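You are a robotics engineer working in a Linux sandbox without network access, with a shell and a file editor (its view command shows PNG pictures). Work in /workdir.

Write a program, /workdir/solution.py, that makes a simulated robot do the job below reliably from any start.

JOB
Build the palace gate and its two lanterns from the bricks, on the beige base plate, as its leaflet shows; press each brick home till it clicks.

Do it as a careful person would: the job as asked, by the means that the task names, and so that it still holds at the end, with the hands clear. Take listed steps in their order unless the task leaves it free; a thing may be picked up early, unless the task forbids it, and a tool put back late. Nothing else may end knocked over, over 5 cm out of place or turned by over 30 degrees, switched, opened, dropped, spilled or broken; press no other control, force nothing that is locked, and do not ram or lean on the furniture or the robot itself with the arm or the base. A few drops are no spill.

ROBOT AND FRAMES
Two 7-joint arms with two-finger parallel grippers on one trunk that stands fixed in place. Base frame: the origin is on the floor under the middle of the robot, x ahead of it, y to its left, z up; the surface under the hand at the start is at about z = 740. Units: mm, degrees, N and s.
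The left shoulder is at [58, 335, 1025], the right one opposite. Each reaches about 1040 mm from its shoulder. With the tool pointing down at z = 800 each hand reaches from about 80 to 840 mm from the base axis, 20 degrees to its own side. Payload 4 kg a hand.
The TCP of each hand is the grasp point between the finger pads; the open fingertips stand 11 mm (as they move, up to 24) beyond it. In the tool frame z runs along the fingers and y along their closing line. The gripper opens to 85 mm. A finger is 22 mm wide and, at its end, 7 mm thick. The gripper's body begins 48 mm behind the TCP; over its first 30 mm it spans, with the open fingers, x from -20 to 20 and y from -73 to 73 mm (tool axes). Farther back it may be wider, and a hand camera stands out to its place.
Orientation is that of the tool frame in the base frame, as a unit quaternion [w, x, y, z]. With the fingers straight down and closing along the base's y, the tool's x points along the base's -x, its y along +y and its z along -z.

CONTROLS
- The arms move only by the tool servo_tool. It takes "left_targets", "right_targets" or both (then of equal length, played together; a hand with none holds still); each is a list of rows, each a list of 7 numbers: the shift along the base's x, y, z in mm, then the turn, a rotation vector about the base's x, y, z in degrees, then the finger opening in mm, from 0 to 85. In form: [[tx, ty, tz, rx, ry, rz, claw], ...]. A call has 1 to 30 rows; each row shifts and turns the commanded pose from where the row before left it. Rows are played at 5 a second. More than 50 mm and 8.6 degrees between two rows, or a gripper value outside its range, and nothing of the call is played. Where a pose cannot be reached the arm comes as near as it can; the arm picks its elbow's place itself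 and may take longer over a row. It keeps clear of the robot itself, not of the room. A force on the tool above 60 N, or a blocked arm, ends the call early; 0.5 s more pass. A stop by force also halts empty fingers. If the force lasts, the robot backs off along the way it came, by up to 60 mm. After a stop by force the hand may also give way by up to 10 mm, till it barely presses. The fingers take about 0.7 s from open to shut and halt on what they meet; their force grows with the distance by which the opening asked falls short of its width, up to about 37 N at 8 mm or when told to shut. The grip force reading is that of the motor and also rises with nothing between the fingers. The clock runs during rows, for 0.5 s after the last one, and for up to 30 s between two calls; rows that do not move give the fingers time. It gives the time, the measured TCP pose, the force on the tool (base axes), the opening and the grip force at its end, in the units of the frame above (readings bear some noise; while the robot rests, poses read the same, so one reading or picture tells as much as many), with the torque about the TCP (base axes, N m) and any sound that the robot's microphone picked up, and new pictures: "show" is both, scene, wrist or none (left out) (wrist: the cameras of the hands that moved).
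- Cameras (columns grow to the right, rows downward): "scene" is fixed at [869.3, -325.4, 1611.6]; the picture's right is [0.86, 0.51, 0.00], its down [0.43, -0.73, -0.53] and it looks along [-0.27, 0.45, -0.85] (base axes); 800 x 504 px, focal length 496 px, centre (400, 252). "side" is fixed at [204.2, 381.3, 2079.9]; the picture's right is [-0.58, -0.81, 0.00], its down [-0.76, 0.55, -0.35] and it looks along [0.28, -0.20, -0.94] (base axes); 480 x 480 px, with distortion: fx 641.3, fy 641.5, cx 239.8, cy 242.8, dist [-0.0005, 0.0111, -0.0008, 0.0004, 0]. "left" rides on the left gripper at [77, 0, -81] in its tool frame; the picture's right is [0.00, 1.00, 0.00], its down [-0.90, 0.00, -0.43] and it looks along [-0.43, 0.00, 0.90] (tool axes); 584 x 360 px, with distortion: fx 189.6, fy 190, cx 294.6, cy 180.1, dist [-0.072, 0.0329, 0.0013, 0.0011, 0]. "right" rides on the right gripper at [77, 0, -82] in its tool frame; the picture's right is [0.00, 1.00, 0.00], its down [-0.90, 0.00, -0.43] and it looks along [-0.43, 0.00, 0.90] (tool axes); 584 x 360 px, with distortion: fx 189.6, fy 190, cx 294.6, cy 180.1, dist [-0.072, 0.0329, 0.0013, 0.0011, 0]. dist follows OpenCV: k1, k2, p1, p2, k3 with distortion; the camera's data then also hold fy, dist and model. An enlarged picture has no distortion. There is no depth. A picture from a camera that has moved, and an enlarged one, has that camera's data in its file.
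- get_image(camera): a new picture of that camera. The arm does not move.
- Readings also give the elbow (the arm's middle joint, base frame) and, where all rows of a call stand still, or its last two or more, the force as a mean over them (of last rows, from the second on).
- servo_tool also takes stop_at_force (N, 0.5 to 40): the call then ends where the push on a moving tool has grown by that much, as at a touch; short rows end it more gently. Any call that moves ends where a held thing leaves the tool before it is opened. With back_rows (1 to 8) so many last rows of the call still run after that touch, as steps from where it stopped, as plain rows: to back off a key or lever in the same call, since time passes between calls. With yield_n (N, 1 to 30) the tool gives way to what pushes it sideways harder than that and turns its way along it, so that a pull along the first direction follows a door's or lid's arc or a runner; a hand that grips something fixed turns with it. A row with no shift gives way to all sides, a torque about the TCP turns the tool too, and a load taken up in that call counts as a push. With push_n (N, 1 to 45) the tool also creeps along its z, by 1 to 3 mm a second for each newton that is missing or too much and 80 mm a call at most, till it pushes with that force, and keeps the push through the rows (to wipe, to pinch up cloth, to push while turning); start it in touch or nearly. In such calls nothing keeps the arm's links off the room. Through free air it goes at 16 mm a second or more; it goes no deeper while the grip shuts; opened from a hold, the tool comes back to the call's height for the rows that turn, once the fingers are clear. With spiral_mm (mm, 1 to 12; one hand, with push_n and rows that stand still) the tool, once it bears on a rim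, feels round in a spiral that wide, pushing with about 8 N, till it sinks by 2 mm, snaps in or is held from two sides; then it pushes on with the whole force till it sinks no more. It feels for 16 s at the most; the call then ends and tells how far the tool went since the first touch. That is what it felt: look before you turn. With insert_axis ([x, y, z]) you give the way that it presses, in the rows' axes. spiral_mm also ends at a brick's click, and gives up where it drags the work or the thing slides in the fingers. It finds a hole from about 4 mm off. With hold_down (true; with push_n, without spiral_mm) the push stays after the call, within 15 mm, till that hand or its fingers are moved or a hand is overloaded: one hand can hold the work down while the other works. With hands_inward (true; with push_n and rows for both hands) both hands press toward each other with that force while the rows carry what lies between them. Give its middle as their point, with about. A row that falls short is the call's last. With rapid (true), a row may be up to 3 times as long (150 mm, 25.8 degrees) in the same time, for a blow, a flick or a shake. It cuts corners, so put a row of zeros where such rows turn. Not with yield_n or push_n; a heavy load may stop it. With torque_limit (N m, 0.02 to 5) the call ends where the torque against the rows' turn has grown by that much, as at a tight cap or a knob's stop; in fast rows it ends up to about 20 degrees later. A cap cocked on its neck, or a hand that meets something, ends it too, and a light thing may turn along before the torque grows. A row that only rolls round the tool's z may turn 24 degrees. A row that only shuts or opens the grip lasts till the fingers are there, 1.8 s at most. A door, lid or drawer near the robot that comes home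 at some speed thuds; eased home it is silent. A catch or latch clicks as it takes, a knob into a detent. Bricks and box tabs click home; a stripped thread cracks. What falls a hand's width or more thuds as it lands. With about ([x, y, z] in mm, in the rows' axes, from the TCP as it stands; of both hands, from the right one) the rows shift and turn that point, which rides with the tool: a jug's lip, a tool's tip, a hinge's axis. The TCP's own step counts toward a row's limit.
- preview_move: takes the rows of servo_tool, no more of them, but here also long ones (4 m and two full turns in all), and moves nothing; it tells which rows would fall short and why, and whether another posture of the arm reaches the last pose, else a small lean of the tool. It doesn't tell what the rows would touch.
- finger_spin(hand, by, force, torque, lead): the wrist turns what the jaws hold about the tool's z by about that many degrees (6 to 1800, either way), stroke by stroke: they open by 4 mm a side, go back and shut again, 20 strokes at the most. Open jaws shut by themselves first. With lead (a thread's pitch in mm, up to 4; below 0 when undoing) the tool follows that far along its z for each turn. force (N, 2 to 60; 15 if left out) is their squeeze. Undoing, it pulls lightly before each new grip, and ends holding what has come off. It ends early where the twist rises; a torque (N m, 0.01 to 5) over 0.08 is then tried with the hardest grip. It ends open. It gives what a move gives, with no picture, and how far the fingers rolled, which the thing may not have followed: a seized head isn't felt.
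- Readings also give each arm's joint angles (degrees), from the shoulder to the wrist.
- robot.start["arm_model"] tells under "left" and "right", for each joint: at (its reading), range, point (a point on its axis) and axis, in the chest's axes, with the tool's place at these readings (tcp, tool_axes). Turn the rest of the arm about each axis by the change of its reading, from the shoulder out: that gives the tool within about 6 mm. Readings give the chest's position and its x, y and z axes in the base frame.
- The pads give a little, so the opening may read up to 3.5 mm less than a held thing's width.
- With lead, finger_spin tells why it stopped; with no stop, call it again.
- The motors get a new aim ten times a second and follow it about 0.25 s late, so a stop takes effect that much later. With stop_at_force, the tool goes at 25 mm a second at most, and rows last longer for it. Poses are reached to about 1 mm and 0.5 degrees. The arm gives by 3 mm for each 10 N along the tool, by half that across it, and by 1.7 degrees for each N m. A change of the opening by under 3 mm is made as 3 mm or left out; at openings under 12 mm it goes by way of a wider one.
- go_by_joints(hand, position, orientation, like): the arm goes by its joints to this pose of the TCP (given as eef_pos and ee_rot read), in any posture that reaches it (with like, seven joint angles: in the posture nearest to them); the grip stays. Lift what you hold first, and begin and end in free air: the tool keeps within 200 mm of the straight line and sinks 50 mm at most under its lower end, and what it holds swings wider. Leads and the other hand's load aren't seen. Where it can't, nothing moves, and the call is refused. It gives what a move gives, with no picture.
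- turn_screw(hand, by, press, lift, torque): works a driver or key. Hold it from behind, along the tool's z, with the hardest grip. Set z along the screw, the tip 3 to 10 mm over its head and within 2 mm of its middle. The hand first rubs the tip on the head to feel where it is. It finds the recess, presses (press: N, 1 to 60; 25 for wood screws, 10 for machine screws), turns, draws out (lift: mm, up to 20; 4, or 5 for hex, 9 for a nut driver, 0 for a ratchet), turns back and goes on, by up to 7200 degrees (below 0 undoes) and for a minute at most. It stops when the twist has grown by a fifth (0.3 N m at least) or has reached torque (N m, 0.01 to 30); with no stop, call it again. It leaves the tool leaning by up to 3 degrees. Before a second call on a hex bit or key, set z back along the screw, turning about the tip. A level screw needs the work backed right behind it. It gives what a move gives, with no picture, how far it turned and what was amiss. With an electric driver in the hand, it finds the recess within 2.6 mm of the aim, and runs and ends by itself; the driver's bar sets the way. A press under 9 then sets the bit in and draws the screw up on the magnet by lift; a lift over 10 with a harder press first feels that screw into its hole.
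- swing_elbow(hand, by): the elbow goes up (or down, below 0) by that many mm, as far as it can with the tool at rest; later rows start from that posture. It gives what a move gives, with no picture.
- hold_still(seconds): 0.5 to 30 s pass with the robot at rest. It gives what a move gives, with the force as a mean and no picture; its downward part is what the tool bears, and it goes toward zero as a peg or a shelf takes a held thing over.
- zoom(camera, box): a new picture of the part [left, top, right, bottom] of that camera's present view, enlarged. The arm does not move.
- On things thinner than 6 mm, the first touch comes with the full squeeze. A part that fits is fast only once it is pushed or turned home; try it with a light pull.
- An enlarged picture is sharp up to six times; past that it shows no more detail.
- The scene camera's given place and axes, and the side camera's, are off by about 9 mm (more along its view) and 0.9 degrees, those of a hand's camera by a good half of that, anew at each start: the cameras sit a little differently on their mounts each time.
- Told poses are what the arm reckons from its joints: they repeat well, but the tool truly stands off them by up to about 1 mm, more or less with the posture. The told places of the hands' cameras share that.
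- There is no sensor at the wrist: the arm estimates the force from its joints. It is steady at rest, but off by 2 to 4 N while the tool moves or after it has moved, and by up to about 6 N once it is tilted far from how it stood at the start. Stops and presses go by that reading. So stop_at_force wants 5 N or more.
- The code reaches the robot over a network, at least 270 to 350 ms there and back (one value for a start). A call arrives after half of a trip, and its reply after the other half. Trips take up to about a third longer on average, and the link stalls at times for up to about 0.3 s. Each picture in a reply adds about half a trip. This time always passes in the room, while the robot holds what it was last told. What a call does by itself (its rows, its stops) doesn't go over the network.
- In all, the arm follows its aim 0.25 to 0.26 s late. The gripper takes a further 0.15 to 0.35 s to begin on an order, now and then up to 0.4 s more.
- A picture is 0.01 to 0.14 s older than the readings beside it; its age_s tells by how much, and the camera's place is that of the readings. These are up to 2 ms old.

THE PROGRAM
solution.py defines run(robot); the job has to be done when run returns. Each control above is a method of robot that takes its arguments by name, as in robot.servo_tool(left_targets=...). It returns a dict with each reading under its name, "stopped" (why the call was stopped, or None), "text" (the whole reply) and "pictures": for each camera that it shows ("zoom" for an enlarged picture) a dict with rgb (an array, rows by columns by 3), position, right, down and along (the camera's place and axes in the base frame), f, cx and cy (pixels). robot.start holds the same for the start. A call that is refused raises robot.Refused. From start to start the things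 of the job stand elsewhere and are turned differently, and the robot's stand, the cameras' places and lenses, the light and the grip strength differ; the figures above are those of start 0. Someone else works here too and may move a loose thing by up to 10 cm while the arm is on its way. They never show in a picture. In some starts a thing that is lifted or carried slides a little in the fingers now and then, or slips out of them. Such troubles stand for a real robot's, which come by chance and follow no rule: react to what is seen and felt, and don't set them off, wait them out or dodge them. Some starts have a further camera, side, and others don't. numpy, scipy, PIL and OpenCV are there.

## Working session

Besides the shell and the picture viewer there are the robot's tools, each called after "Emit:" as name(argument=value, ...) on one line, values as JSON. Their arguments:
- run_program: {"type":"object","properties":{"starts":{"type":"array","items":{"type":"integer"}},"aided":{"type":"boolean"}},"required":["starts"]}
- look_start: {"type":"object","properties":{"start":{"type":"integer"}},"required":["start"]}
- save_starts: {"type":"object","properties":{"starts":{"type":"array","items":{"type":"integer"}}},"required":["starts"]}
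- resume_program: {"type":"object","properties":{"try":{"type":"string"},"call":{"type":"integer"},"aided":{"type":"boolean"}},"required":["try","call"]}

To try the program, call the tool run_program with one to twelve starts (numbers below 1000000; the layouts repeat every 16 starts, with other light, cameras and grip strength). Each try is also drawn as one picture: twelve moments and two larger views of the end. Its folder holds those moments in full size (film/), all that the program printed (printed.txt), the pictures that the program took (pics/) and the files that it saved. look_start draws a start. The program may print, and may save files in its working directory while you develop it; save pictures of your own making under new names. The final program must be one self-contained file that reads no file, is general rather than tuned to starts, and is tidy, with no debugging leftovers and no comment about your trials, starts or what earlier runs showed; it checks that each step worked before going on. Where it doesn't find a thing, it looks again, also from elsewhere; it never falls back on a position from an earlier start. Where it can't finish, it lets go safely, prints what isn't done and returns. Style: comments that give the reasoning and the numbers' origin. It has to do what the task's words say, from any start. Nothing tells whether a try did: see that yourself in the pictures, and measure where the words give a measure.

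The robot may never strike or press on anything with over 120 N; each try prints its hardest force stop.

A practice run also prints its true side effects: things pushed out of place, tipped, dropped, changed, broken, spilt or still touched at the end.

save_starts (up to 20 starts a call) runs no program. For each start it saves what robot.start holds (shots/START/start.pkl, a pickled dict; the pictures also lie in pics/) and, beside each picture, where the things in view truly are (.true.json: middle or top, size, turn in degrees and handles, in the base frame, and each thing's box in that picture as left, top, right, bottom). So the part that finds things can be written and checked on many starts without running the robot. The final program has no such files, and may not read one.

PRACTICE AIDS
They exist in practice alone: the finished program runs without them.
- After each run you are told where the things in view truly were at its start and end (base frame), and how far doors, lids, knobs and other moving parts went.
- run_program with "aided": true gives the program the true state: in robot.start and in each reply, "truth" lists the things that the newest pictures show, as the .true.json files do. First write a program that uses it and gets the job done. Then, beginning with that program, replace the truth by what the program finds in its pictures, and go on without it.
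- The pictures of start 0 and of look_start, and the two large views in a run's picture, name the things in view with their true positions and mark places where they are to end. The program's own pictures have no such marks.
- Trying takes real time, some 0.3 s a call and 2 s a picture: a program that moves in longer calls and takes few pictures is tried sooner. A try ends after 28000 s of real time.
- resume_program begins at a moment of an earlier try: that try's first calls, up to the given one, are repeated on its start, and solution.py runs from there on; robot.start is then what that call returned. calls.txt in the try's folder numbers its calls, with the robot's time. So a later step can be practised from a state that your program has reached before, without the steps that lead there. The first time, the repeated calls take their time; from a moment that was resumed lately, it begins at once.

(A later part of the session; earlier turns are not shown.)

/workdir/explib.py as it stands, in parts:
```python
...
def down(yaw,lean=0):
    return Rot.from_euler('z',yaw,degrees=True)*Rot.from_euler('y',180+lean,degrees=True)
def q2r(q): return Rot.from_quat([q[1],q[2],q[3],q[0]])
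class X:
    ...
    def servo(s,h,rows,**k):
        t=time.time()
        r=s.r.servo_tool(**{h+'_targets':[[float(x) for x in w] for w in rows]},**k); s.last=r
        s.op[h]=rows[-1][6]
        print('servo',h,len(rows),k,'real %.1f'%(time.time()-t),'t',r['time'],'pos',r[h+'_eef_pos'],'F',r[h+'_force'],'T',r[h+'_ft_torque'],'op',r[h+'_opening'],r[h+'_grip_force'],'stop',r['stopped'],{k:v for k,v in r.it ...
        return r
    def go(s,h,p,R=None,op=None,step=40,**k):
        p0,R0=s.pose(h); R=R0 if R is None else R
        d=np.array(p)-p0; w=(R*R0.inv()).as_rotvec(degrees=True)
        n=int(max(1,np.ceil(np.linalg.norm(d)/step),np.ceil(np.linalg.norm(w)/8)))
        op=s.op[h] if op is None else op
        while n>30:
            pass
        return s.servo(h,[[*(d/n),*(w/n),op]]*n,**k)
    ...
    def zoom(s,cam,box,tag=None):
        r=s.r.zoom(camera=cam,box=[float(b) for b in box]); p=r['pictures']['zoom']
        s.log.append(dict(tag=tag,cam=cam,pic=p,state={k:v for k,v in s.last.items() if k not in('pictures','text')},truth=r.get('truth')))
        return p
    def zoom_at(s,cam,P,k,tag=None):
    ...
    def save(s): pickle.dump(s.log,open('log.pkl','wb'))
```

Emit:
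run_program(starts=[0], aided=true)

```text
start 0: the program ran to its end; ended at 24 s after 14 calls; force stops 0; side effects: none; picture: runs/007_start0/film.png
truly, at the start (base frame, mm): beige base plate middle [576.0, 76.0, 745.0], turned 169.0 degrees; grey two-by-three brick middle [501.0, -57.0, 752.0], turned 68.0 degrees; grey two-by-three brick middle [749.0, 281.0, 752.0], turned 160.0 degrees; red two-by-two brick middle [428.0, -36.0, 752.0], turned -76.0 degrees; red two-by-two brick middle [604.0, -92.0, 752.0], turned -91.0 degrees; teal two-by-six brick middle [760.0, 439.0, 752.0], turned 83.0 degrees; black two-by-three sloped brick middle [768.0, 39.0, 752.0], turned -94.0 degrees; yellow two-by-two brick middle [662.0, -97.0, 752.0], turned -74.0 degrees; black two-by-three sloped brick middle [447.0, 40.0, 752.0], turned 78.0 degrees; red two-by-two brick middle [435.0, 297.0, 752.0], turned 77.0 degrees; red two-by-two brick middle [686.0, -240.0, 752.0], turned -106.0 degrees; teal two-by-four brick middle [513.0, 393.0, 752.0], turned -52.0 degrees; black two-by-three sloped brick middle [584.0, 410.0, 752.0], turned 98.0 degrees; black two-by-three sloped brick middle [678.0, 500.0, 752.0], turned 5.0 degrees; yellow round brick middle [643.0, -156.0, 752.0], turned -91.0 degrees; white round brick middle [517.0, 268.0, 752.0], turned 72.0 degrees
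truly, at the end (base frame, mm): beige base plate middle [576.0, 76.0, 745.0], turned 169.0 degrees; grey two-by-three brick middle [501.0, -57.0, 752.0], turned 68.0 degrees; grey two-by-three brick middle [749.0, 281.0, 752.0], turned 160.0 degrees; red two-by-two brick middle [428.0, -36.0, 752.0], turned -76.0 degrees; red two-by-two brick middle [604.0, -92.0, 752.0], turned -91.0 degrees; teal two-by-six brick middle [760.0, 439.0, 752.0], turned 83.0 degrees; black two-by-three sloped brick middle [768.0, 39.0, 752.0], turned -94.0 degrees; yellow two-by-two brick middle [662.0, -97.0, 752.0], turned -74.0 degrees; black two-by-three sloped brick middle [447.0, 40.0, 752.0], turned 78.0 degrees; red two-by-two brick middle [435.0, 297.0, 752.0], turned 77.0 degrees; red two-by-two brick middle [686.0, -240.0, 752.0], turned -106.0 degrees; teal two-by-four brick middle [513.0, 393.0, 752.0], turned -52.0 degrees; black two-by-three sloped brick middle [584.0, 410.0, 752.0], turned 98.0 degrees; black two-by-three sloped brick middle [678.0, 500.0, 752.0], turned 5.0 degrees; yellow round brick middle [643.0, -156.0, 752.0], turned -91.0 degrees; white round brick middle [517.0, 268.0, 752.0], turned 72.0 degrees
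1.0, -0.5, 65.7, 168.6]
left_elbow: [212.0, 474.0, 1390.0]
right_eef_pos: [519.8, -149.2, 900.4]
right_ee_rot: [-0.003, -0.704, 0.71, 0.001]
right_force: [-1.1, -2.5, 0.4]
right_ft_torque: [0.61, -0.42, -0.08]
right_opening: 85.3
right_grip_force: 0.0
right_joint angles: [38.3, 34.5, 27.0, 89.9, -17.3, 60.0, -97.0]
right_elbow: [252.8, -186.0, 1370.0]
right joints allow a turn about the tool's z of: [110.0, -340.0]
chest position: [-0.2, 0.1, 1024.8]
chest axes: [[1.0, 0.0, 0.0], [0.0, 1.0, 0.0], [0.0, 0.0, 1.0]]
stops so far: 1
servo left 4 {} real 1.3 t 17.7 pos [480.2, 300.2, 999.9] F [1.0, -1.0, -1.1] T [0.2, 0.05, 0.05] op 85.3 0.1 stop None {'stops so far': 1}
servo left 12 {} real 2.4 t 21.0 pos [449.9, 399.7, 1000.6] F [0.4, 0.0, -0.3] T [-0.01, 0.01, 0.02] op 85.3 0.1 stop None {'stops so far': 1}
time: 21.0
left_eef_pos: [449.9, 399.7, 1000.6]
left_ee_rot: [0.001, 0.708, -0.706, -0.002]
left_force: [0.4, 0.0, -0.3]
left_ft_torque: [-0.01, 0.01, 0.02]
left_opening: 85.3
left_grip_force: 0.1
left_joint angles: [-32.3, 17.3, -28.9, 97.2, 9.0, 68.2, 90.9]
left_elbow: [160.1, 399.8, 1426.9]
right_eef_pos: [520.3, -149.6, 900.3]
right_ee_rot: [-0.002, -0.705, 0.709, 0.001]
right_force: [-1.1, -2.7, -0.3]
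right_ft_torque: [0.57, -0.4, 0.0]
right_opening: 85.3
right_grip_force: 0.1
right_joint angles: [38.2, 34.5, 27.0, 89.9, -17.2, 60.0, -96.9]
right_elbow: [252.8, -186.0, 1370.0]
left joints allow a turn about the tool's z of: [140.0, -280.0]
chest position: [-0.2, 0.1, 1024.8]
chest axes: [[1.0, 0.0, 0.0], [0.0, 1.0, 0.0], [0.0, 0.0, 1.0]]
stops so far: 1
servo left 4 {} real 1.7 t 23.2 pos [299.3, 400.0, 998.9] F [0.9, 0.2, -1.4] T [-0.06, 0.15, -0.13] op 85.3 0.1 stop None {'stops so far': 1}
time: 23.2
left_eef_pos: [299.3, 400.0, 998.9]
left_ee_rot: [0.002, -0.706, 0.708, -0.004]
left_force: [0.9, 0.2, -1.4]
left_ft_torque: [-0.06, 0.15, -0.13]
left_opening: 85.3
left_grip_force: 0.1
left_joint angles: [-43.7, -4.8, -24.3, 119.9, -2.5, 64.1, 110.7]
left_elbow: [29.0, 308.0, 1444.0]
right_eef_pos: [520.3, -149.5, 900.3]
right_ee_rot: [-0.002, -0.705, 0.709, 0.001]
right_force: [-0.2, -1.8, 1.3]
right_ft_torque: [0.33, -0.27, 0.04]
right_opening: 85.3
right_grip_force: 0.1
right_joint angles: [38.1, 34.6, 27.0, 89.8, -17.2, 60.1, -96.9]
right_elbow: [252.8, -186.0, 1370.0]
left joints allow a turn about the tool's z of: [60.0, -290.0]
chest position: [-0.2, 0.1, 1024.8]
chest axes: [[1.0, 0.0, 0.0], [0.0, 1.0, 0.0], [0.0, 0.0, 1.0]]
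stops so far: 1
```

```bash
cd /workdir; grep -E "^servo|reach|right_joint|right_elbow|right joints" runs/007_start0/printed.txt | cut -c1-330|head -30; python3 -c "
import cv2,glob,numpy as np
f=sorted(glob.glob('runs/007_start0/pics/*zoom.png'))
ims=[cv2.imread(x) for x in f]
cv2.imwrite('v/t.png',np.vstack([np.hstack(ims[0:2]),np.hstack(ims[2:4]),np.hstack(ims[4:6])]))"
```

```text
servo right 4 {} real 1.4 t 1.6 pos [520.3, -150.1, 899.4] F [-0.9, -2.0, 0.7] T [0.43, -0.31, 0.03] op 44.4 0.0 stop None {}
servo left 11 {} real 2.1 t 4.2 pos [492.2, 218.5, 1028.0] F [-0.4, -0.3, 0.3] T [0.16, -0.1, -0.02] op 85.3 0.0 stop stopped in row 6 (left hand): the arm was blocked (upper arm on something outside); the commanded pose is now the measured one {'the left upper arm leant on something, up to 42 N': '', 'stops so far': 1}
right_joint angles: [-3.6, 40.0, -42.0, 88.4, 28.8, 62.8, 134.9]
right_elbow: [326.1, -353.9, 1350.0]
servo right 12 {} real 2.5 t 8.0 pos [520.0, -150.0, 899.8] F [-1.4, -1.1, -0.4] T [0.2, -0.3, -0.02] op 44.4 0.0 stop None {'stops so far': 1}
right_joint angles: [9.2, 34.7, -19.1, 88.8, 12.4, 58.7, 58.3]
right_elbow: [296.1, -298.3, 1372.2]
right joints allow a turn about the tool's z of: [290.0, -160.0]
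servo right 12 {} real 2.3 t 11.8 pos [519.9, -150.0, 899.9] F [-0.2, 0.2, 0.5] T [0.1, -0.09, -0.13] op 32.5 0.1 stop None {'stops so far': 1}
right_joint angles: [23.7, 32.9, 3.9, 89.5, -2.4, 57.8, -18.9]
right_elbow: [272.0, -242.8, 1377.9]
right joints allow a turn about the tool's z of: [200.0, -250.0]
servo right 12 {} real 2.8 t 15.6 pos [519.8, -149.2, 900.4] F [-1.1, -2.5, 0.4] T [0.61, -0.42, -0.08] op 85.3 0.0 stop None {'stops so far': 1}
right_joint angles: [38.3, 34.5, 27.0, 89.9, -17.3, 60.0, -97.0]
right_elbow: [252.8, -186.0, 1370.0]
right joints allow a turn about the tool's z of: [110.0, -340.0]
servo left 4 {} real 1.3 t 17.7 pos [480.2, 300.2, 999.9] F [1.0, -1.0, -1.1] T [0.2, 0.05, 0.05] op 85.3 0.1 stop None {'stops so far': 1}
servo left 12 {} real 2.4 t 21.0 pos [449.9, 399.7, 1000.6] F [0.4, 0.0, -0.3] T [-0.01, 0.01, 0.02] op 85.3 0.1 stop None {'stops so far': 1}
right_joint angles: [38.2, 34.5, 27.0, 89.9, -17.2, 60.0, -96.9]
right_elbow: [252.8, -186.0, 1370.0]
servo left 4 {} real 1.7 t 23.2 pos [299.3, 400.0, 998.9] F [0.9, 0.2, -1.4] T [-0.06, 0.15, -0.13] op 85.3 0.1 stop None {'stops so far': 1}
right_joint angles: [38.1, 34.6, 27.0, 89.8, -17.2, 60.1, -96.9]
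right_elbow: [252.8, -186.0, 1370.0]
```

View /workdir/v/t.png

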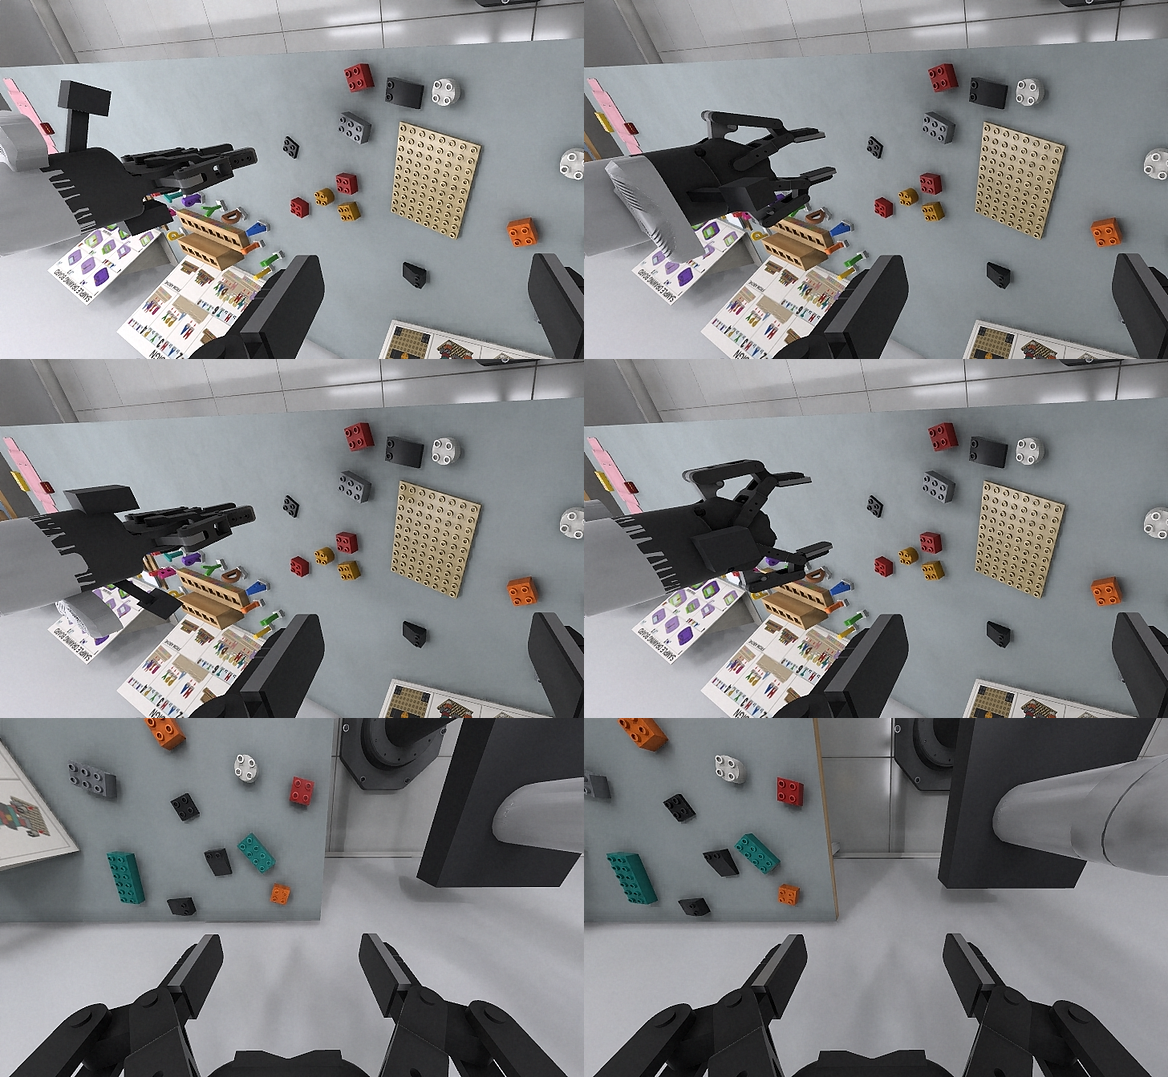

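```bash
cd /workdir; cat > t.py <<'EOF'
import pickle,numpy as np,cv2
L=pickle.load(open('runs/007_start0/log.pkl','rb'))
def bp(p,u,v,z=740):
    d=p['along']+p['right']*(u-p['cx'])/p['f']+p['down']*(v-p['cy'])/p['f']
    return np.round(p['position']+d*(z-p['position'][2])/d[2],1)
p=L[4]['pic']
print('edge',bp(p,20,203),bp(p,318,203),'slope',bp(p,181,188,750),'floor',bp(p,370,134,0),bp(p,370,139,80), 'beam',bp(p,440,168,868))
p=L[5]['pic']
print('edge',bp(p,20,202),bp(p,250,202),'slope',bp(p,110,188,750),'floor',bp(p,300,134,0))
print(L[0]['state']['left_elbow'],L[0]['state']['left_joint angles'])
cv2.imwrite('v/t.png',np.vstack([cv2.resize(L[i]['pic']['rgb'][100:260,:,::-1],None,fx=2.6,fy=2.6,interpolation=cv2.INTER_CUBIC) for i in (4,5)]))
EOF
python3 t.py
```

```text
edge [1051.8  538.9  740. ] [397.9 541.2 740. ] slope [682.9 497.5 750. ] floor [  3.3 539.    0. ] [ 31.5 550.2  80. ] beam [266.1 407.3 868. ]
edge [908.8 537.3 740. ] [399.8 536.7 740. ] slope [681.9 497.  750. ] floor [274.4 533.7   0. ]
[212.0, 474.0, 1390.0] [-41.2, 30.7, -58.5, 91.0, -0.5, 65.8, 168.6]
```

View /workdir/v/t.png

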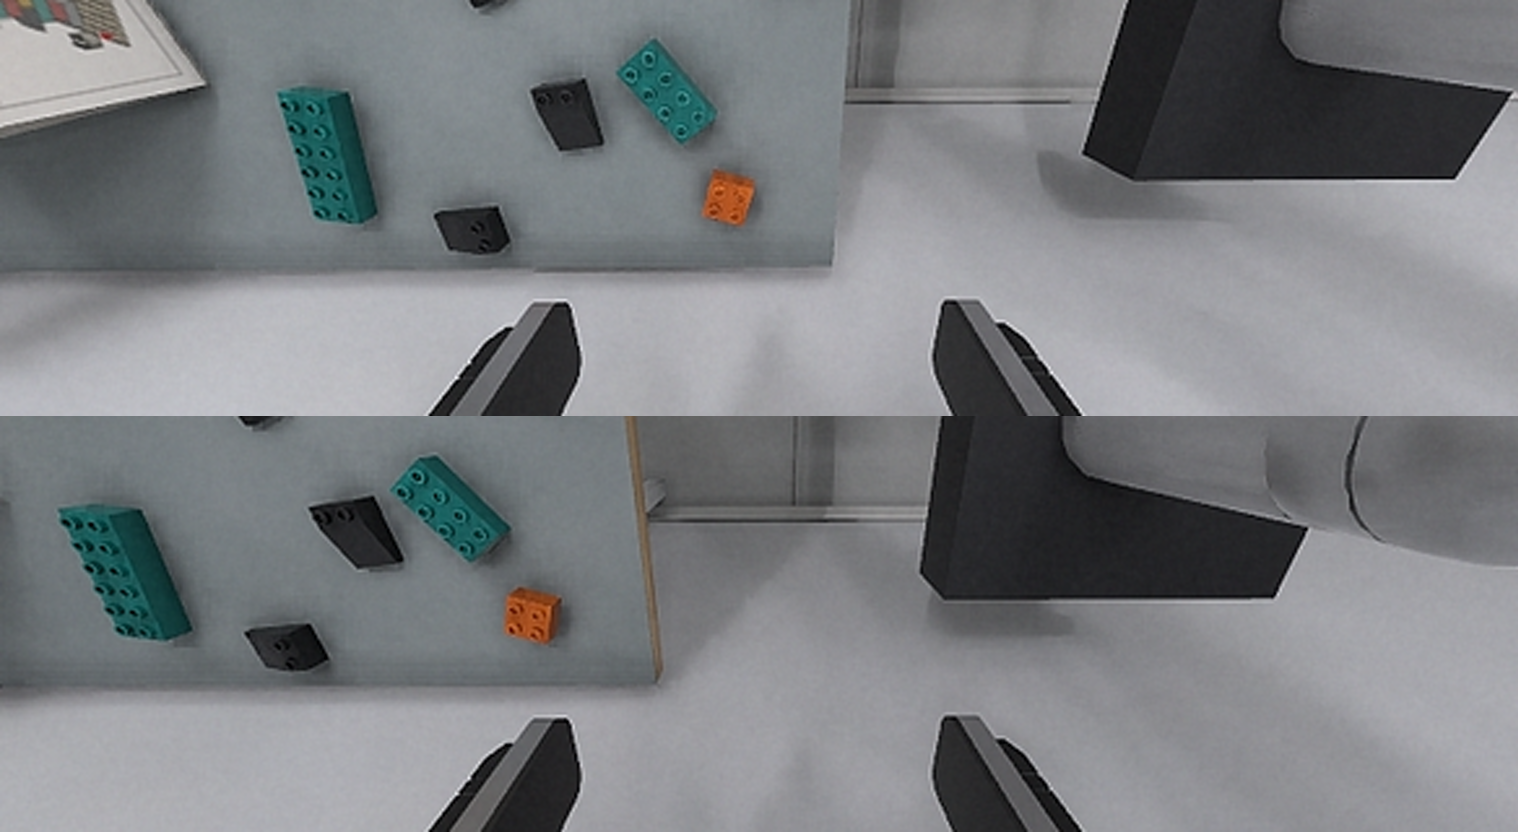

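```bash
cd /workdir
cat > t.py <<'EOF'
import pickle,numpy as np,cv2,itertools
from explib import q2r
L=pickle.load(open('runs/007_start0/log.pkl','rb'))
def pr(p,P):
    q=P-p['position']; z=q@p['along']
    return np.stack([p['cx']+p['f']*(q@p['right'])/z,p['cy']+p['f']*(q@p['down'])/z],-1)
K=3
out=[]
for i in range(4):
    p=L[i]['pic']; s=L[i]['state']; R=q2r(s['right_ee_rot']); t=np.array(s['right_eef_pos']); w=s['right_opening']/2
    im=cv2.resize(p['rgb'][:,:,::-1],None,fx=K,fy=K,interpolation=cv2.INTER_CUBIC)
    im=(255*(im/255.)**0.55).astype(np.uint8)
    def line(a,b,c):
        u=pr(p,R.apply(np.array([a,b],float))+t)*K
        cv2.line(im,tuple(u[0].astype(int)),tuple(u[1].astype(int)),c,1,cv2.LINE_AA)
    def box(x,y,z,c=(0,0,255)):
        P=list(itertools.product(x,y,z))
        for a,b in itertools.combinations(P,2):
            if sum(u!=v for u,v in zip(a,b))==1: line(a,b,c)
    tip=np.interp(2*w,[0,20,32,44,60,85],[24,24,23.3,21.8,18.8,11])
    for sg in (1,-1):
        box([-11,11],[sg*w,sg*(w+7)],[tip-38,tip],(0,255,0))
    exec(open('hb.py').read())
    out.append(im[60*K:270*K,:270*K])
cv2.imwrite('v/t.png',np.vstack([np.hstack(out[:2]),np.hstack(out[2:])]))
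EOF
cat > hb.py <<'EOF'
box([-62,-38],[-18,18],[-135,-85])
box([65,100],[-20,20],[-112,-80],(255,0,0))
box([40,82],[-46,46],[-185,-145],(255,0,255))
for sg in (1,-1): box([-10,10],[sg*55,sg*67],[-80,-68],(0,255,255))
for z,r in [(-75,38),(-140,40),(-160,46)]:
    A=np.radians(np.arange(0,361,15))
    for a,b in zip(A[:-1],A[1:]): line([r*np.cos(a),r*np.sin(a),z],[r*np.cos(b),r*np.sin(b),z],(255,255,0))
EOF
python3 t.py
```

```text
(no output)
```

View /workdir/v/t.png

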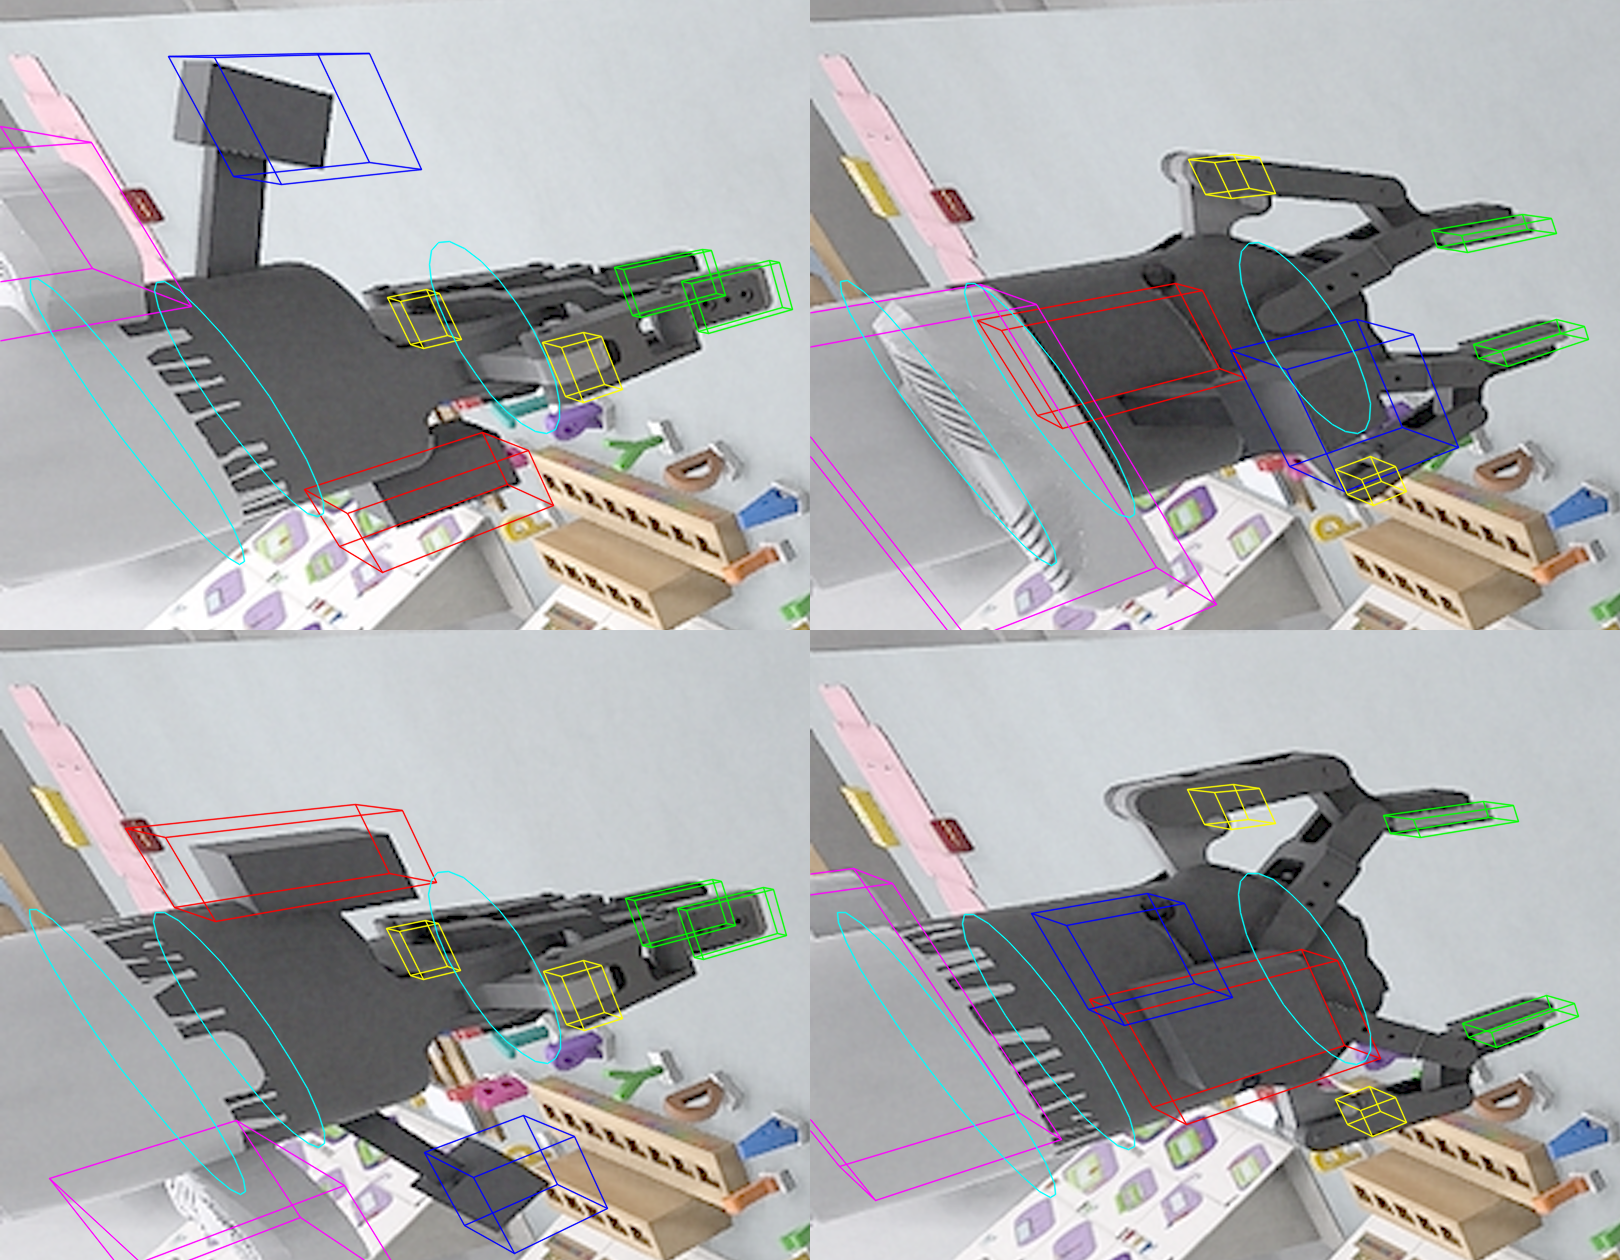

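```bash
cd /workdir
cat >> explib.py <<'EOF'

def Rz(a): c,s=np.cos(a),np.sin(a); return np.array([[c,-s,0],[s,c,0],[0,0,1]])
def Ry(a): c,s=np.cos(a),np.sin(a); return np.array([[c,0,s],[0,1,0],[-s,0,c]])
def ik(h,p,R,sw=0):
    s=1 if h=='left' else -1
    R=R.as_matrix(); S=np.array([60,330*s,1025.]); W=np.array(p)-R[:,2]*309.5
    d=W-S; L=np.linalg.norm(d); n=d/L; a,b=420.8,314.4
    if L>a+b: return None
    al=(a*a-b*b+L*L)/(2*L); r=np.sqrt(a*a-al*al)
    up=np.array([0,0,1.])-n*n[2]; up/=np.linalg.norm(up); side=np.cross(up,n)*s
    E=S+n*al+r*(up*np.cos(np.radians(sw))+side*np.sin(np.radians(sw)))
    e=(E-S)/a; q1=np.arctan2(e[1],e[0]); q2=np.arccos(e[2])
    M=Rz(q1)@Ry(q2); f=M.T@(W-E)/b; q3=np.arctan2(f[1],f[0]); q4=np.arccos(f[2])
    M=M@Rz(q3)@Ry(q4); T=M.T@R; q5=np.arctan2(T[1,2],T[0,2]); q6=np.arccos(T[2,2])
    T=(Rz(q5)@Ry(q6)).T@T; q7=np.arctan2(T[1,0],T[0,0])+np.pi
    q=np.degrees([-s*q1,q2,s*q3,q4,s*q5,q6,s*q7]); return (q+180)%360-180
def jgo(s,h,p,R,sw=0):
    q=ik(h,p,R,sw); qq=R.as_quat(); t=time.time()
    r=s.r.go_by_joints(hand=h,position=[float(v) for v in p],orientation=[float(qq[i]) for i in (3,0,1,2)],like=[float(v) for v in np.clip(q,-174,174)]); s.last=r
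    print('joints',h,np.round(p,1),'real %.1f'%(time.time()-t),'t',r['time'],'pos',r[h+'_eef_pos'],'like',q.round(0),'got',r[h+'_joint angles'],'elbow',r[h+'_elbow'],r['stopped'],{k:v for k,v in r.items() if not k.startswith(('left','right','chest','text','pictures','truth','time','stopped'))})
    return r
X.jgo=jgo
EOF
python3 -c "
from explib import *
print(ik('left',[477.8,257.4,1043],down(0),14), ik('right',[518,-163.3,1024.7],down(0),14))"
cat > e3.py <<'EOF'
def run(robot):
    x=X(robot); h='right'
    C=np.array([576.,76]); a=169-180
    def W(u,v): return C+Rz(np.radians(a))[:2,:2]@[u,v]
    def tr(name,near):
        r=robot.get_image(camera='scene')
        t=min([t for t in r['truth'] if name in t['name']],key=lambda t:np.linalg.norm(np.array(t['centre'][:2])-near)); print(t)
    def pick(p,yaw,tip=8):
        x.jgo(h,[*p,850],down(yaw))
        x.servo(h,[[0,0,0,0,0,0,48]])
        x.zoom_at(h,[*p,755],3,'pre')
        x.go(h,[*p,740+tip+23.3],down(yaw),step=20)
        x.servo(h,[[0,0,0,0,0,0,0]])
        x.go(h,[*p,880],down(yaw))
        x.zoom_at(h,[*p,880-20],2.2,'hand')
    def over(p,yaw,L,tip=8):
        z=746.4+19.2*L+tip+23.3
        x.jgo(h,[*p,z+60],down(yaw))
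        x.zoom_at(h,[*p,z-10],2,'over')
        x.go(h,[*p,z+10],down(yaw),step=20)
        x.zoom_at(h,[*p,z-10],2.2,'close')
        print('seat z',z)
        return z
    def release():
        x.servo(h,[[0,0,0,0,0,0,44]])
        x.servo(h,[[0,0,20,0,0,0,44]]*4)
    x.jgo('left',[400,380,1000],down(60))
    pick([501,-57],68-180)
    over(W(-40,32),a-180,0)
    x.servo(h,[[0,0,-1,0,0,0,0]]*15,stop_at_force=6)
    for i in range(9):
        r=x.servo(h,[[0,0,-2,0,0,0,0]]+[[0,0,0,0,0,0,0]]*2)
    print(r['text'])
    x.zoom_at(h,[*W(-40,32),760],2.2,'pressed')
    x.go(h,np.array(x.last[h+'_eef_pos'])+[0,0,14])
    release(); tr('grey',W(-40,32)); tr('plate',C)
    pick([604,-92],-91)
    over(W(-32,32),a-180,1)
    r=x.servo(h,[[0,0,0,0,0,0,0]]*3,push_n=30,spiral_mm=3); print(r['text'])
    release(); tr('red',W(-40,32)); tr('plate',C)
    x.zoom_at(h,[*W(-40,32),760],2.2,'done')
    x.save()
EOF
cat explib.py e3.py > solution.py
```

```text
[-15.93578564  19.02303226 -35.97429287  87.58188308  11.32919536
  77.07582979 158.9114966 ] [  3.65519009  27.20418689 -26.54161443  77.50713818  12.05207507
  78.05869657 149.86276897]
```

Emit:
run_program(starts=[0], aided=true)

```text
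start 0: the program ran to its end; ended at 87 s after 45 calls; force stops 0; side effects: none; picture: runs/008_start0/film.png
truly, at the start (base frame, mm): beige base plate middle [576.0, 76.0, 745.0], turned 169.0 degrees; grey two-by-three brick middle [501.0, -57.0, 752.0], turned 68.0 degrees; grey two-by-three brick middle [749.0, 281.0, 752.0], turned 160.0 degrees; red two-by-two brick middle [428.0, -36.0, 752.0], turned -76.0 degrees; red two-by-two brick middle [604.0, -92.0, 752.0], turned -91.0 degrees; teal two-by-six brick middle [760.0, 439.0, 752.0], turned 83.0 degrees; black two-by-three sloped brick middle [768.0, 39.0, 752.0], turned -94.0 degrees; yellow two-by-two brick middle [662.0, -97.0, 752.0], turned -74.0 degrees; black two-by-three sloped brick middle [447.0, 40.0, 752.0], turned 78.0 degrees; red two-by-two brick middle [435.0, 297.0, 752.0], turned 77.0 degrees; red two-by-two brick middle [686.0, -240.0, 752.0], turned -106.0 degrees; teal two-by-four brick middle [513.0, 393.0, 752.0], turned -52.0 degrees; black two-by-three sloped brick middle [584.0, 410.0, 752.0], turned 98.0 degrees; black two-by-three sloped brick middle [678.0, 500.0, 752.0], turned 5.0 degrees; yellow round brick middle [643.0, -156.0, 752.0], turned -91.0 degrees; white round brick middle [517.0, 268.0, 752.0], turned 72.0 degrees
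truly, at the end (base frame, mm): beige base plate middle [581.0, 78.0, 745.0], turned 169.0 degrees; grey two-by-three brick middle [548.0, 117.0, 758.0], turned -11.0 degrees; grey two-by-three brick middle [749.0, 281.0, 752.0], turned 160.0 degrees; red two-by-two brick middle [428.0, -36.0, 752.0], turned -76.0 degrees; red two-by-two brick middle [556.0, 116.0, 777.0], turned 169.0 degrees; teal two-by-six brick middle [760.0, 439.0, 752.0], turned 83.0 degrees; black two-by-three sloped brick middle [768.0, 39.0, 752.0], turned -94.0 degrees; yellow two-by-two brick middle [662.0, -97.0, 752.0], turned -74.0 degrees; black two-by-three sloped brick middle [447.0, 40.0, 752.0], turned 78.0 degrees; red two-by-two brick middle [435.0, 297.0, 752.0], turned 77.0 degrees; red two-by-two brick middle [686.0, -240.0, 752.0], turned -106.0 degrees; teal two-by-four brick middle [513.0, 393.0, 752.0], turned -52.0 degrees; black two-by-three sloped brick middle [584.0, 410.0, 752.0], turned 98.0 degrees; black two-by-three sloped brick middle [678.0, 500.0, 752.0], turned 5.0 degrees; yellow round brick middle [643.0, -156.0, 752.0], turned -91.0 degrees; white round brick middle [517.0, 268.0, 752.0], turned 72.0 degrees
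eal 2.6 t 60.6 pos [603.9, -92.1, 770.8] F [-0.8, -0.4, 0.3] T [0.37, -0.43, 0.08] op 31.6 36.5 stop None {}
servo right 3 {} real 2.6 t 62.2 pos [604.0, -91.8, 881.0] F [-0.2, -0.7, 0.4] T [0.1, -0.23, 0.05] op 31.6 36.7 stop None {}
joints right [550.7 113.5 856.9] real 9.9 t 69.7 pos [550.8, 113.5, 857.4] like [ 42.  58.   0.  47.   0.  75. -53.] got [42.2, 58.1, 0.6, 46.6, -0.6, 75.3, -52.7] elbow [328.1, -94.0, 1246.9] None {}
servo right 3 {} real 1.8 t 71.8 pos [551.0, 113.5, 806.7] F [-0.8, -2.2, 0.2] T [0.32, -0.18, -0.03] op 31.6 36.5 stop None {}
seat z 796.9
servo right 3 {'push_n': 30, 'spiral_mm': 3} real 15.1 t 82.2 pos [554.7, 115.9, 796.4] F [-0.7, -2.1, 0.8] T [0.29, -0.25, 0.21] op 31.6 36.3 stop stopped in row 3 (right hand): it sank and bears again, or is held from two sides; the commanded pose is now the measured one {'the right tool went since the first touch': [3.5, 2.1, -4.2], 'heard': 'click'}
time: 82.2
left_eef_pos: [400.5, 379.6, 1000.3]
left_ee_rot: [-0.001, -0.499, 0.866, 0.0]
left_force: [0.1, -0.3, 0.0]
left_mean force: [0.55, -0.39, -0.03]
left_ft_torque: [0.0, 0.0, 0.0]
left_opening: 85.3
left_grip_force: 0.0
left_joint angles: [-8.7, 8.1, -0.1, 106.6, 0.0, 65.4, 128.6]
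left_elbow: [118.0, 344.0, 1441.0]
right_eef_pos: [554.7, 115.9, 796.4]
right_ee_rot: [-0.003, 0.995, -0.095, 0.0]
right_force: [-0.7, -2.1, 0.8]
right_mean force: [-1.29, -2.32, 8.55]
right_ft_torque: [0.29, -0.25, 0.21]
right_opening: 31.6
right_grip_force: 36.3
right_joint angles: [42.1, 62.2, 0.7, 49.3, -0.9, 68.3, -52.4]
right_elbow: [340.1, -84.0, 1221.2]
right joints allow a turn about the tool's z of: [140.0, -250.0]
the right tool went since the first touch: [3.5, 2.1, -4.2]
chest position: [-0.2, 0.1, 1024.8]
chest axes: [[1.0, 0.0, 0.0], [0.0, 1.0, 0.0], [0.0, 0.0, 1.0]]
heard: click
stopped in row 3 (right hand): it sank and bears again, or is held from two sides; the commanded pose is now the measured one
servo right 1 {} real 2.1 t 83.7 pos [554.7, 115.9, 796.4] F [-0.7, -2.0, 0.6] T [0.33, -0.26, 0.22] op 44.4 0.0 stop None {}
servo right 4 {} real 1.2 t 85.3 pos [555.2, 116.0, 876.3] F [-0.9, -2.4, 0.8] T [0.45, -0.37, -0.13] op 44.4 0.0 stop None {}
{'name': 'red two-by-two brick', 'centre': [556.0, 116.0, 777.0], 'size': [32.0, 32.0, 23.0], 'yaw': 169.0, 'tilt': 0, 'foot_top_z': [766.0, 789.0]}
{'name': 'beige base plate', 'centre': [581.0, 78.0, 745.0], 'size': [160.0, 128.0, 11.0], 'yaw': 169.0, 'tilt': 0, 'foot_top_z': [740.0, 751.0]}
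```

```bash
cd /workdir; grep -E "^servo|^joints|^seat|^\{" runs/008_start0/printed.txt | cut -c1-260|head -36; python3 -c "
import cv2,glob,numpy as np
f=sorted(glob.glob('runs/008_start0/pics/*zoom.png'))
ims=[cv2.imread(x) for x in f]; print([i.shape for i in ims])
ims=[cv2.resize(i,(584,360)) for i in ims]
cv2.imwrite('v/t.png',np.vstack([np.hstack(ims[0:3]),np.hstack(ims[3:6]),np.hstack(ims[6:9])]))"
```

```text
joints left [ 400  380 1000] real 2.7 t 3.1 pos [400.4, 379.7, 1000.5] like [ -8.   8.  -0. 107.   0.  65. 128.] got [-8.7, 8.0, -0.1, 106.7, -0.1, 65.4, 128.7] elbow [117.0, 343.9, 1441.0] None {}
joints right [501 -57 850] real 5.7 t 9.5 pos [501.5, -57.0, 849.9] like [32. 40.  0. 88.  0. 53. 36.] got [30.7, 39.8, -1.3, 87.2, 0.9, 53.2, 35.9] elbow [294.0, -197.0, 1348.0] None {}
servo right 1 {} real 1.9 t 10.9 pos [501.5, -57.0, 849.9] F [0.1, -0.2, 0.9] T [0.05, -0.12, -0.1] op 48.4 0.1 stop None {}
servo right 4 {} real 1.7 t 13.1 pos [500.5, -57.4, 771.2] F [-0.9, 0.2, 1.2] T [-0.03, -0.23, 0.04] op 48.4 0.1 stop None {}
servo right 1 {} real 2.1 t 15.3 pos [500.8, -57.1, 771.1] F [-2.2, 0.0, 1.4] T [-0.06, -0.54, 0.06] op 31.6 36.2 stop None {}
servo right 3 {} real 2.8 t 16.9 pos [500.6, -57.0, 880.7] F [-1.2, -2.0, -1.3] T [0.19, -0.34, -0.04] op 31.6 36.7 stop None {}
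joints right [542.8 115.  837.7] real 6.5 t 22.8 pos [543.1, 114.8, 837.5] like [ 43.  58.   0.  50.   0.  72. -54.] got [42.8, 58.5, 0.6, 49.5, -0.4, 72.1, -53.2] elbow [326.9, -89.9, 1243.9] None {}
servo right 3 {} real 2.1 t 24.8 pos [542.5, 114.8, 787.5] F [-1.1, -1.5, 0.4] T [0.31, -0.2, 0.01] op 31.6 36.5 stop None {}
seat z 777.6999999999999
servo right 15 {'stop_at_force': 6} real 4.7 t 28.8 pos [543.1, 115.4, 780.6] F [0.0, -2.4, 0.8] T [0.42, -0.1, 0.04] op 31.6 36.6 stop stopped in row 13 (right hand): the force on the tool changed by as much as was asked; the commanded pose now lies on the ro
servo right 3 {} real 2.9 t 30.2 pos [543.0, 115.3, 780.6] F [0.4, -2.3, 3.2] T [0.46, -0.11, 0.07] op 31.6 36.2 stop None {}
servo right 3 {} real 2.4 t 31.6 pos [543.3, 115.6, 780.5] F [-0.3, -3.2, 6.2] T [0.38, -0.07, 0.05] op 31.6 36.5 stop None {}
servo right 3 {} real 2.3 t 33.1 pos [543.3, 115.6, 780.4] F [-1.2, -4.1, 8.9] T [0.35, -0.06, 0.06] op 31.6 36.5 stop None {}
servo right 3 {} real 2.6 t 34.6 pos [543.3, 115.6, 780.3] F [-2.0, -5.0, 11.5] T [0.33, -0.02, 0.05] op 31.6 36.1 stop None {}
servo right 3 {} real 3.1 t 36.0 pos [543.4, 115.7, 780.1] F [-3.0, -5.9, 14.3] T [0.29, 0.01, 0.04] op 31.6 36.8 stop None {}
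servo right 3 {} real 2.0 t 37.5 pos [543.6, 115.7, 779.9] F [-3.5, -6.3, 15.7] T [0.3, 0.0, 0.04] op 31.6 36.4 stop None {}
servo right 3 {} real 2.4 t 39.0 pos [544.1, 116.1, 777.1] F [-3.5, -6.4, 16.0] T [0.44, -0.29, 0.0] op 31.6 36.6 stop None {'heard': 'click'}
servo right 3 {} real 2.3 t 40.4 pos [544.2, 116.1, 777.1] F [-3.8, -7.1, 19.9] T [0.36, -0.2, 0.02] op 31.6 36.1 stop None {}
servo right 3 {} real 2.1 t 41.9 pos [544.2, 116.2, 777.1] F [-4.4, -7.6, 21.9] T [0.36, -0.21, -0.02] op 31.6 35.7 stop None {}
servo right 1 {} real 1.4 t 43.4 pos [542.8, 115.6, 777.0] F [-0.2, -1.2, 2.2] T [0.27, -0.45, 0.07] op 31.6 36.7 stop None {}
servo right 1 {} real 1.2 t 44.9 pos [542.5, 115.4, 775.9] F [-1.4, -2.2, 0.2] T [0.47, -0.22, -0.03] op 44.4 0.0 stop None {}
servo right 4 {} real 1.1 t 46.5 pos [542.6, 115.4, 857.1] F [-0.2, -1.8, -1.9] T [0.3, -0.28, -0.11] op 44.4 0.0 stop None {}
{'name': 'grey two-by-three brick', 'centre': [543.0, 115.0, 758.0], 'size': [48.0, 32.0, 23.0], 'yaw': -11.0, 'tilt': 0, 'foot_top_z': [746.0, 770.0]}
{'name': 'beige base plate', 'centre': [576.0, 76.0, 745.0], 'size': [160.0, 128.0, 11.0], 'yaw': 169.0, 'tilt': 0, 'foot_top_z': [740.0, 751.0]}
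joints right [604 -92 850] real 6.0 t 54.5 pos [603.9, -92.6, 850.4] like [24. 48.  0. 69.  0. 63. 65.] got [22.7, 48.2, -1.4, 69.3, 1.1, 62.2, 64.9] elbow [350.9, -213.9, 1305.0] None {}
servo right 1 {} real 1.7 t 56.0 pos [603.9, -92.5, 850.3] F [-1.0, -2.1, 1.0] T [0.34, -0.26, -0.05] op 48.4 0.0 stop None {}
servo right 4 {} real 1.8 t 58.5 pos [603.8, -92.1, 770.4] F [-0.4, -0.3, 0.5] T [0.34, -0.34, 0.08] op 48.4 0.1 stop None {}
servo right 1 {} real 2.6 t 60.6 pos [603.9, -92.1, 770.8] F [-0.8, -0.4, 0.3] T [0.37, -0.43, 0.08] op 31.6 36.5 stop None {}
servo right 3 {} real 2.6 t 62.2 pos [604.0, -91.8, 881.0] F [-0.2, -0.7, 0.4] T [0.1, -0.23, 0.05] op 31.6 36.7 stop None {}
joints right [550.7 113.5 856.9] real 9.9 t 69.7 pos [550.8, 113.5, 857.4] like [ 42.  58.   0.  47.   0.  75. -53.] got [42.2, 58.1, 0.6, 46.6, -0.6, 75.3, -52.7] elbow [328.1, -94.0, 1246.9] None {}
servo right 3 {} real 1.8 t 71.8 pos [551.0, 113.5, 806.7] F [-0.8, -2.2, 0.2] T [0.32, -0.18, -0.03] op 31.6 36.5 stop None {}
seat z 796.9
servo right 3 {'push_n': 30, 'spiral_mm': 3} real 15.1 t 82.2 pos [554.7, 115.9, 796.4] F [-0.7, -2.1, 0.8] T [0.29, -0.25, 0.21] op 31.6 36.3 stop stopped in row 3 (right hand): it sank and bears again, or is held from two sides; the commanded pose is now the
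servo right 1 {} real 2.1 t 83.7 pos [554.7, 115.9, 796.4] F [-0.7, -2.0, 0.6] T [0.33, -0.26, 0.22] op 44.4 0.0 stop None {}
servo right 4 {} real 1.2 t 85.3 pos [555.2, 116.0, 876.3] F [-0.9, -2.4, 0.8] T [0.45, -0.37, -0.13] op 44.4 0.0 stop None {}
{'name': 'red two-by-two brick', 'centre': [556.0, 116.0, 777.0], 'size': [32.0, 32.0, 23.0], 'yaw': 169.0, 'tilt': 0, 'foot_top_z': [766.0, 789.0]}
[(359, 584, 3), (359, 584, 3), (359, 584, 3), (359, 584, 3), (359, 584, 3), (359, 584, 3), (359, 584, 3), (359, 584, 3), (359, 584, 3), (359, 584, 3)]
```

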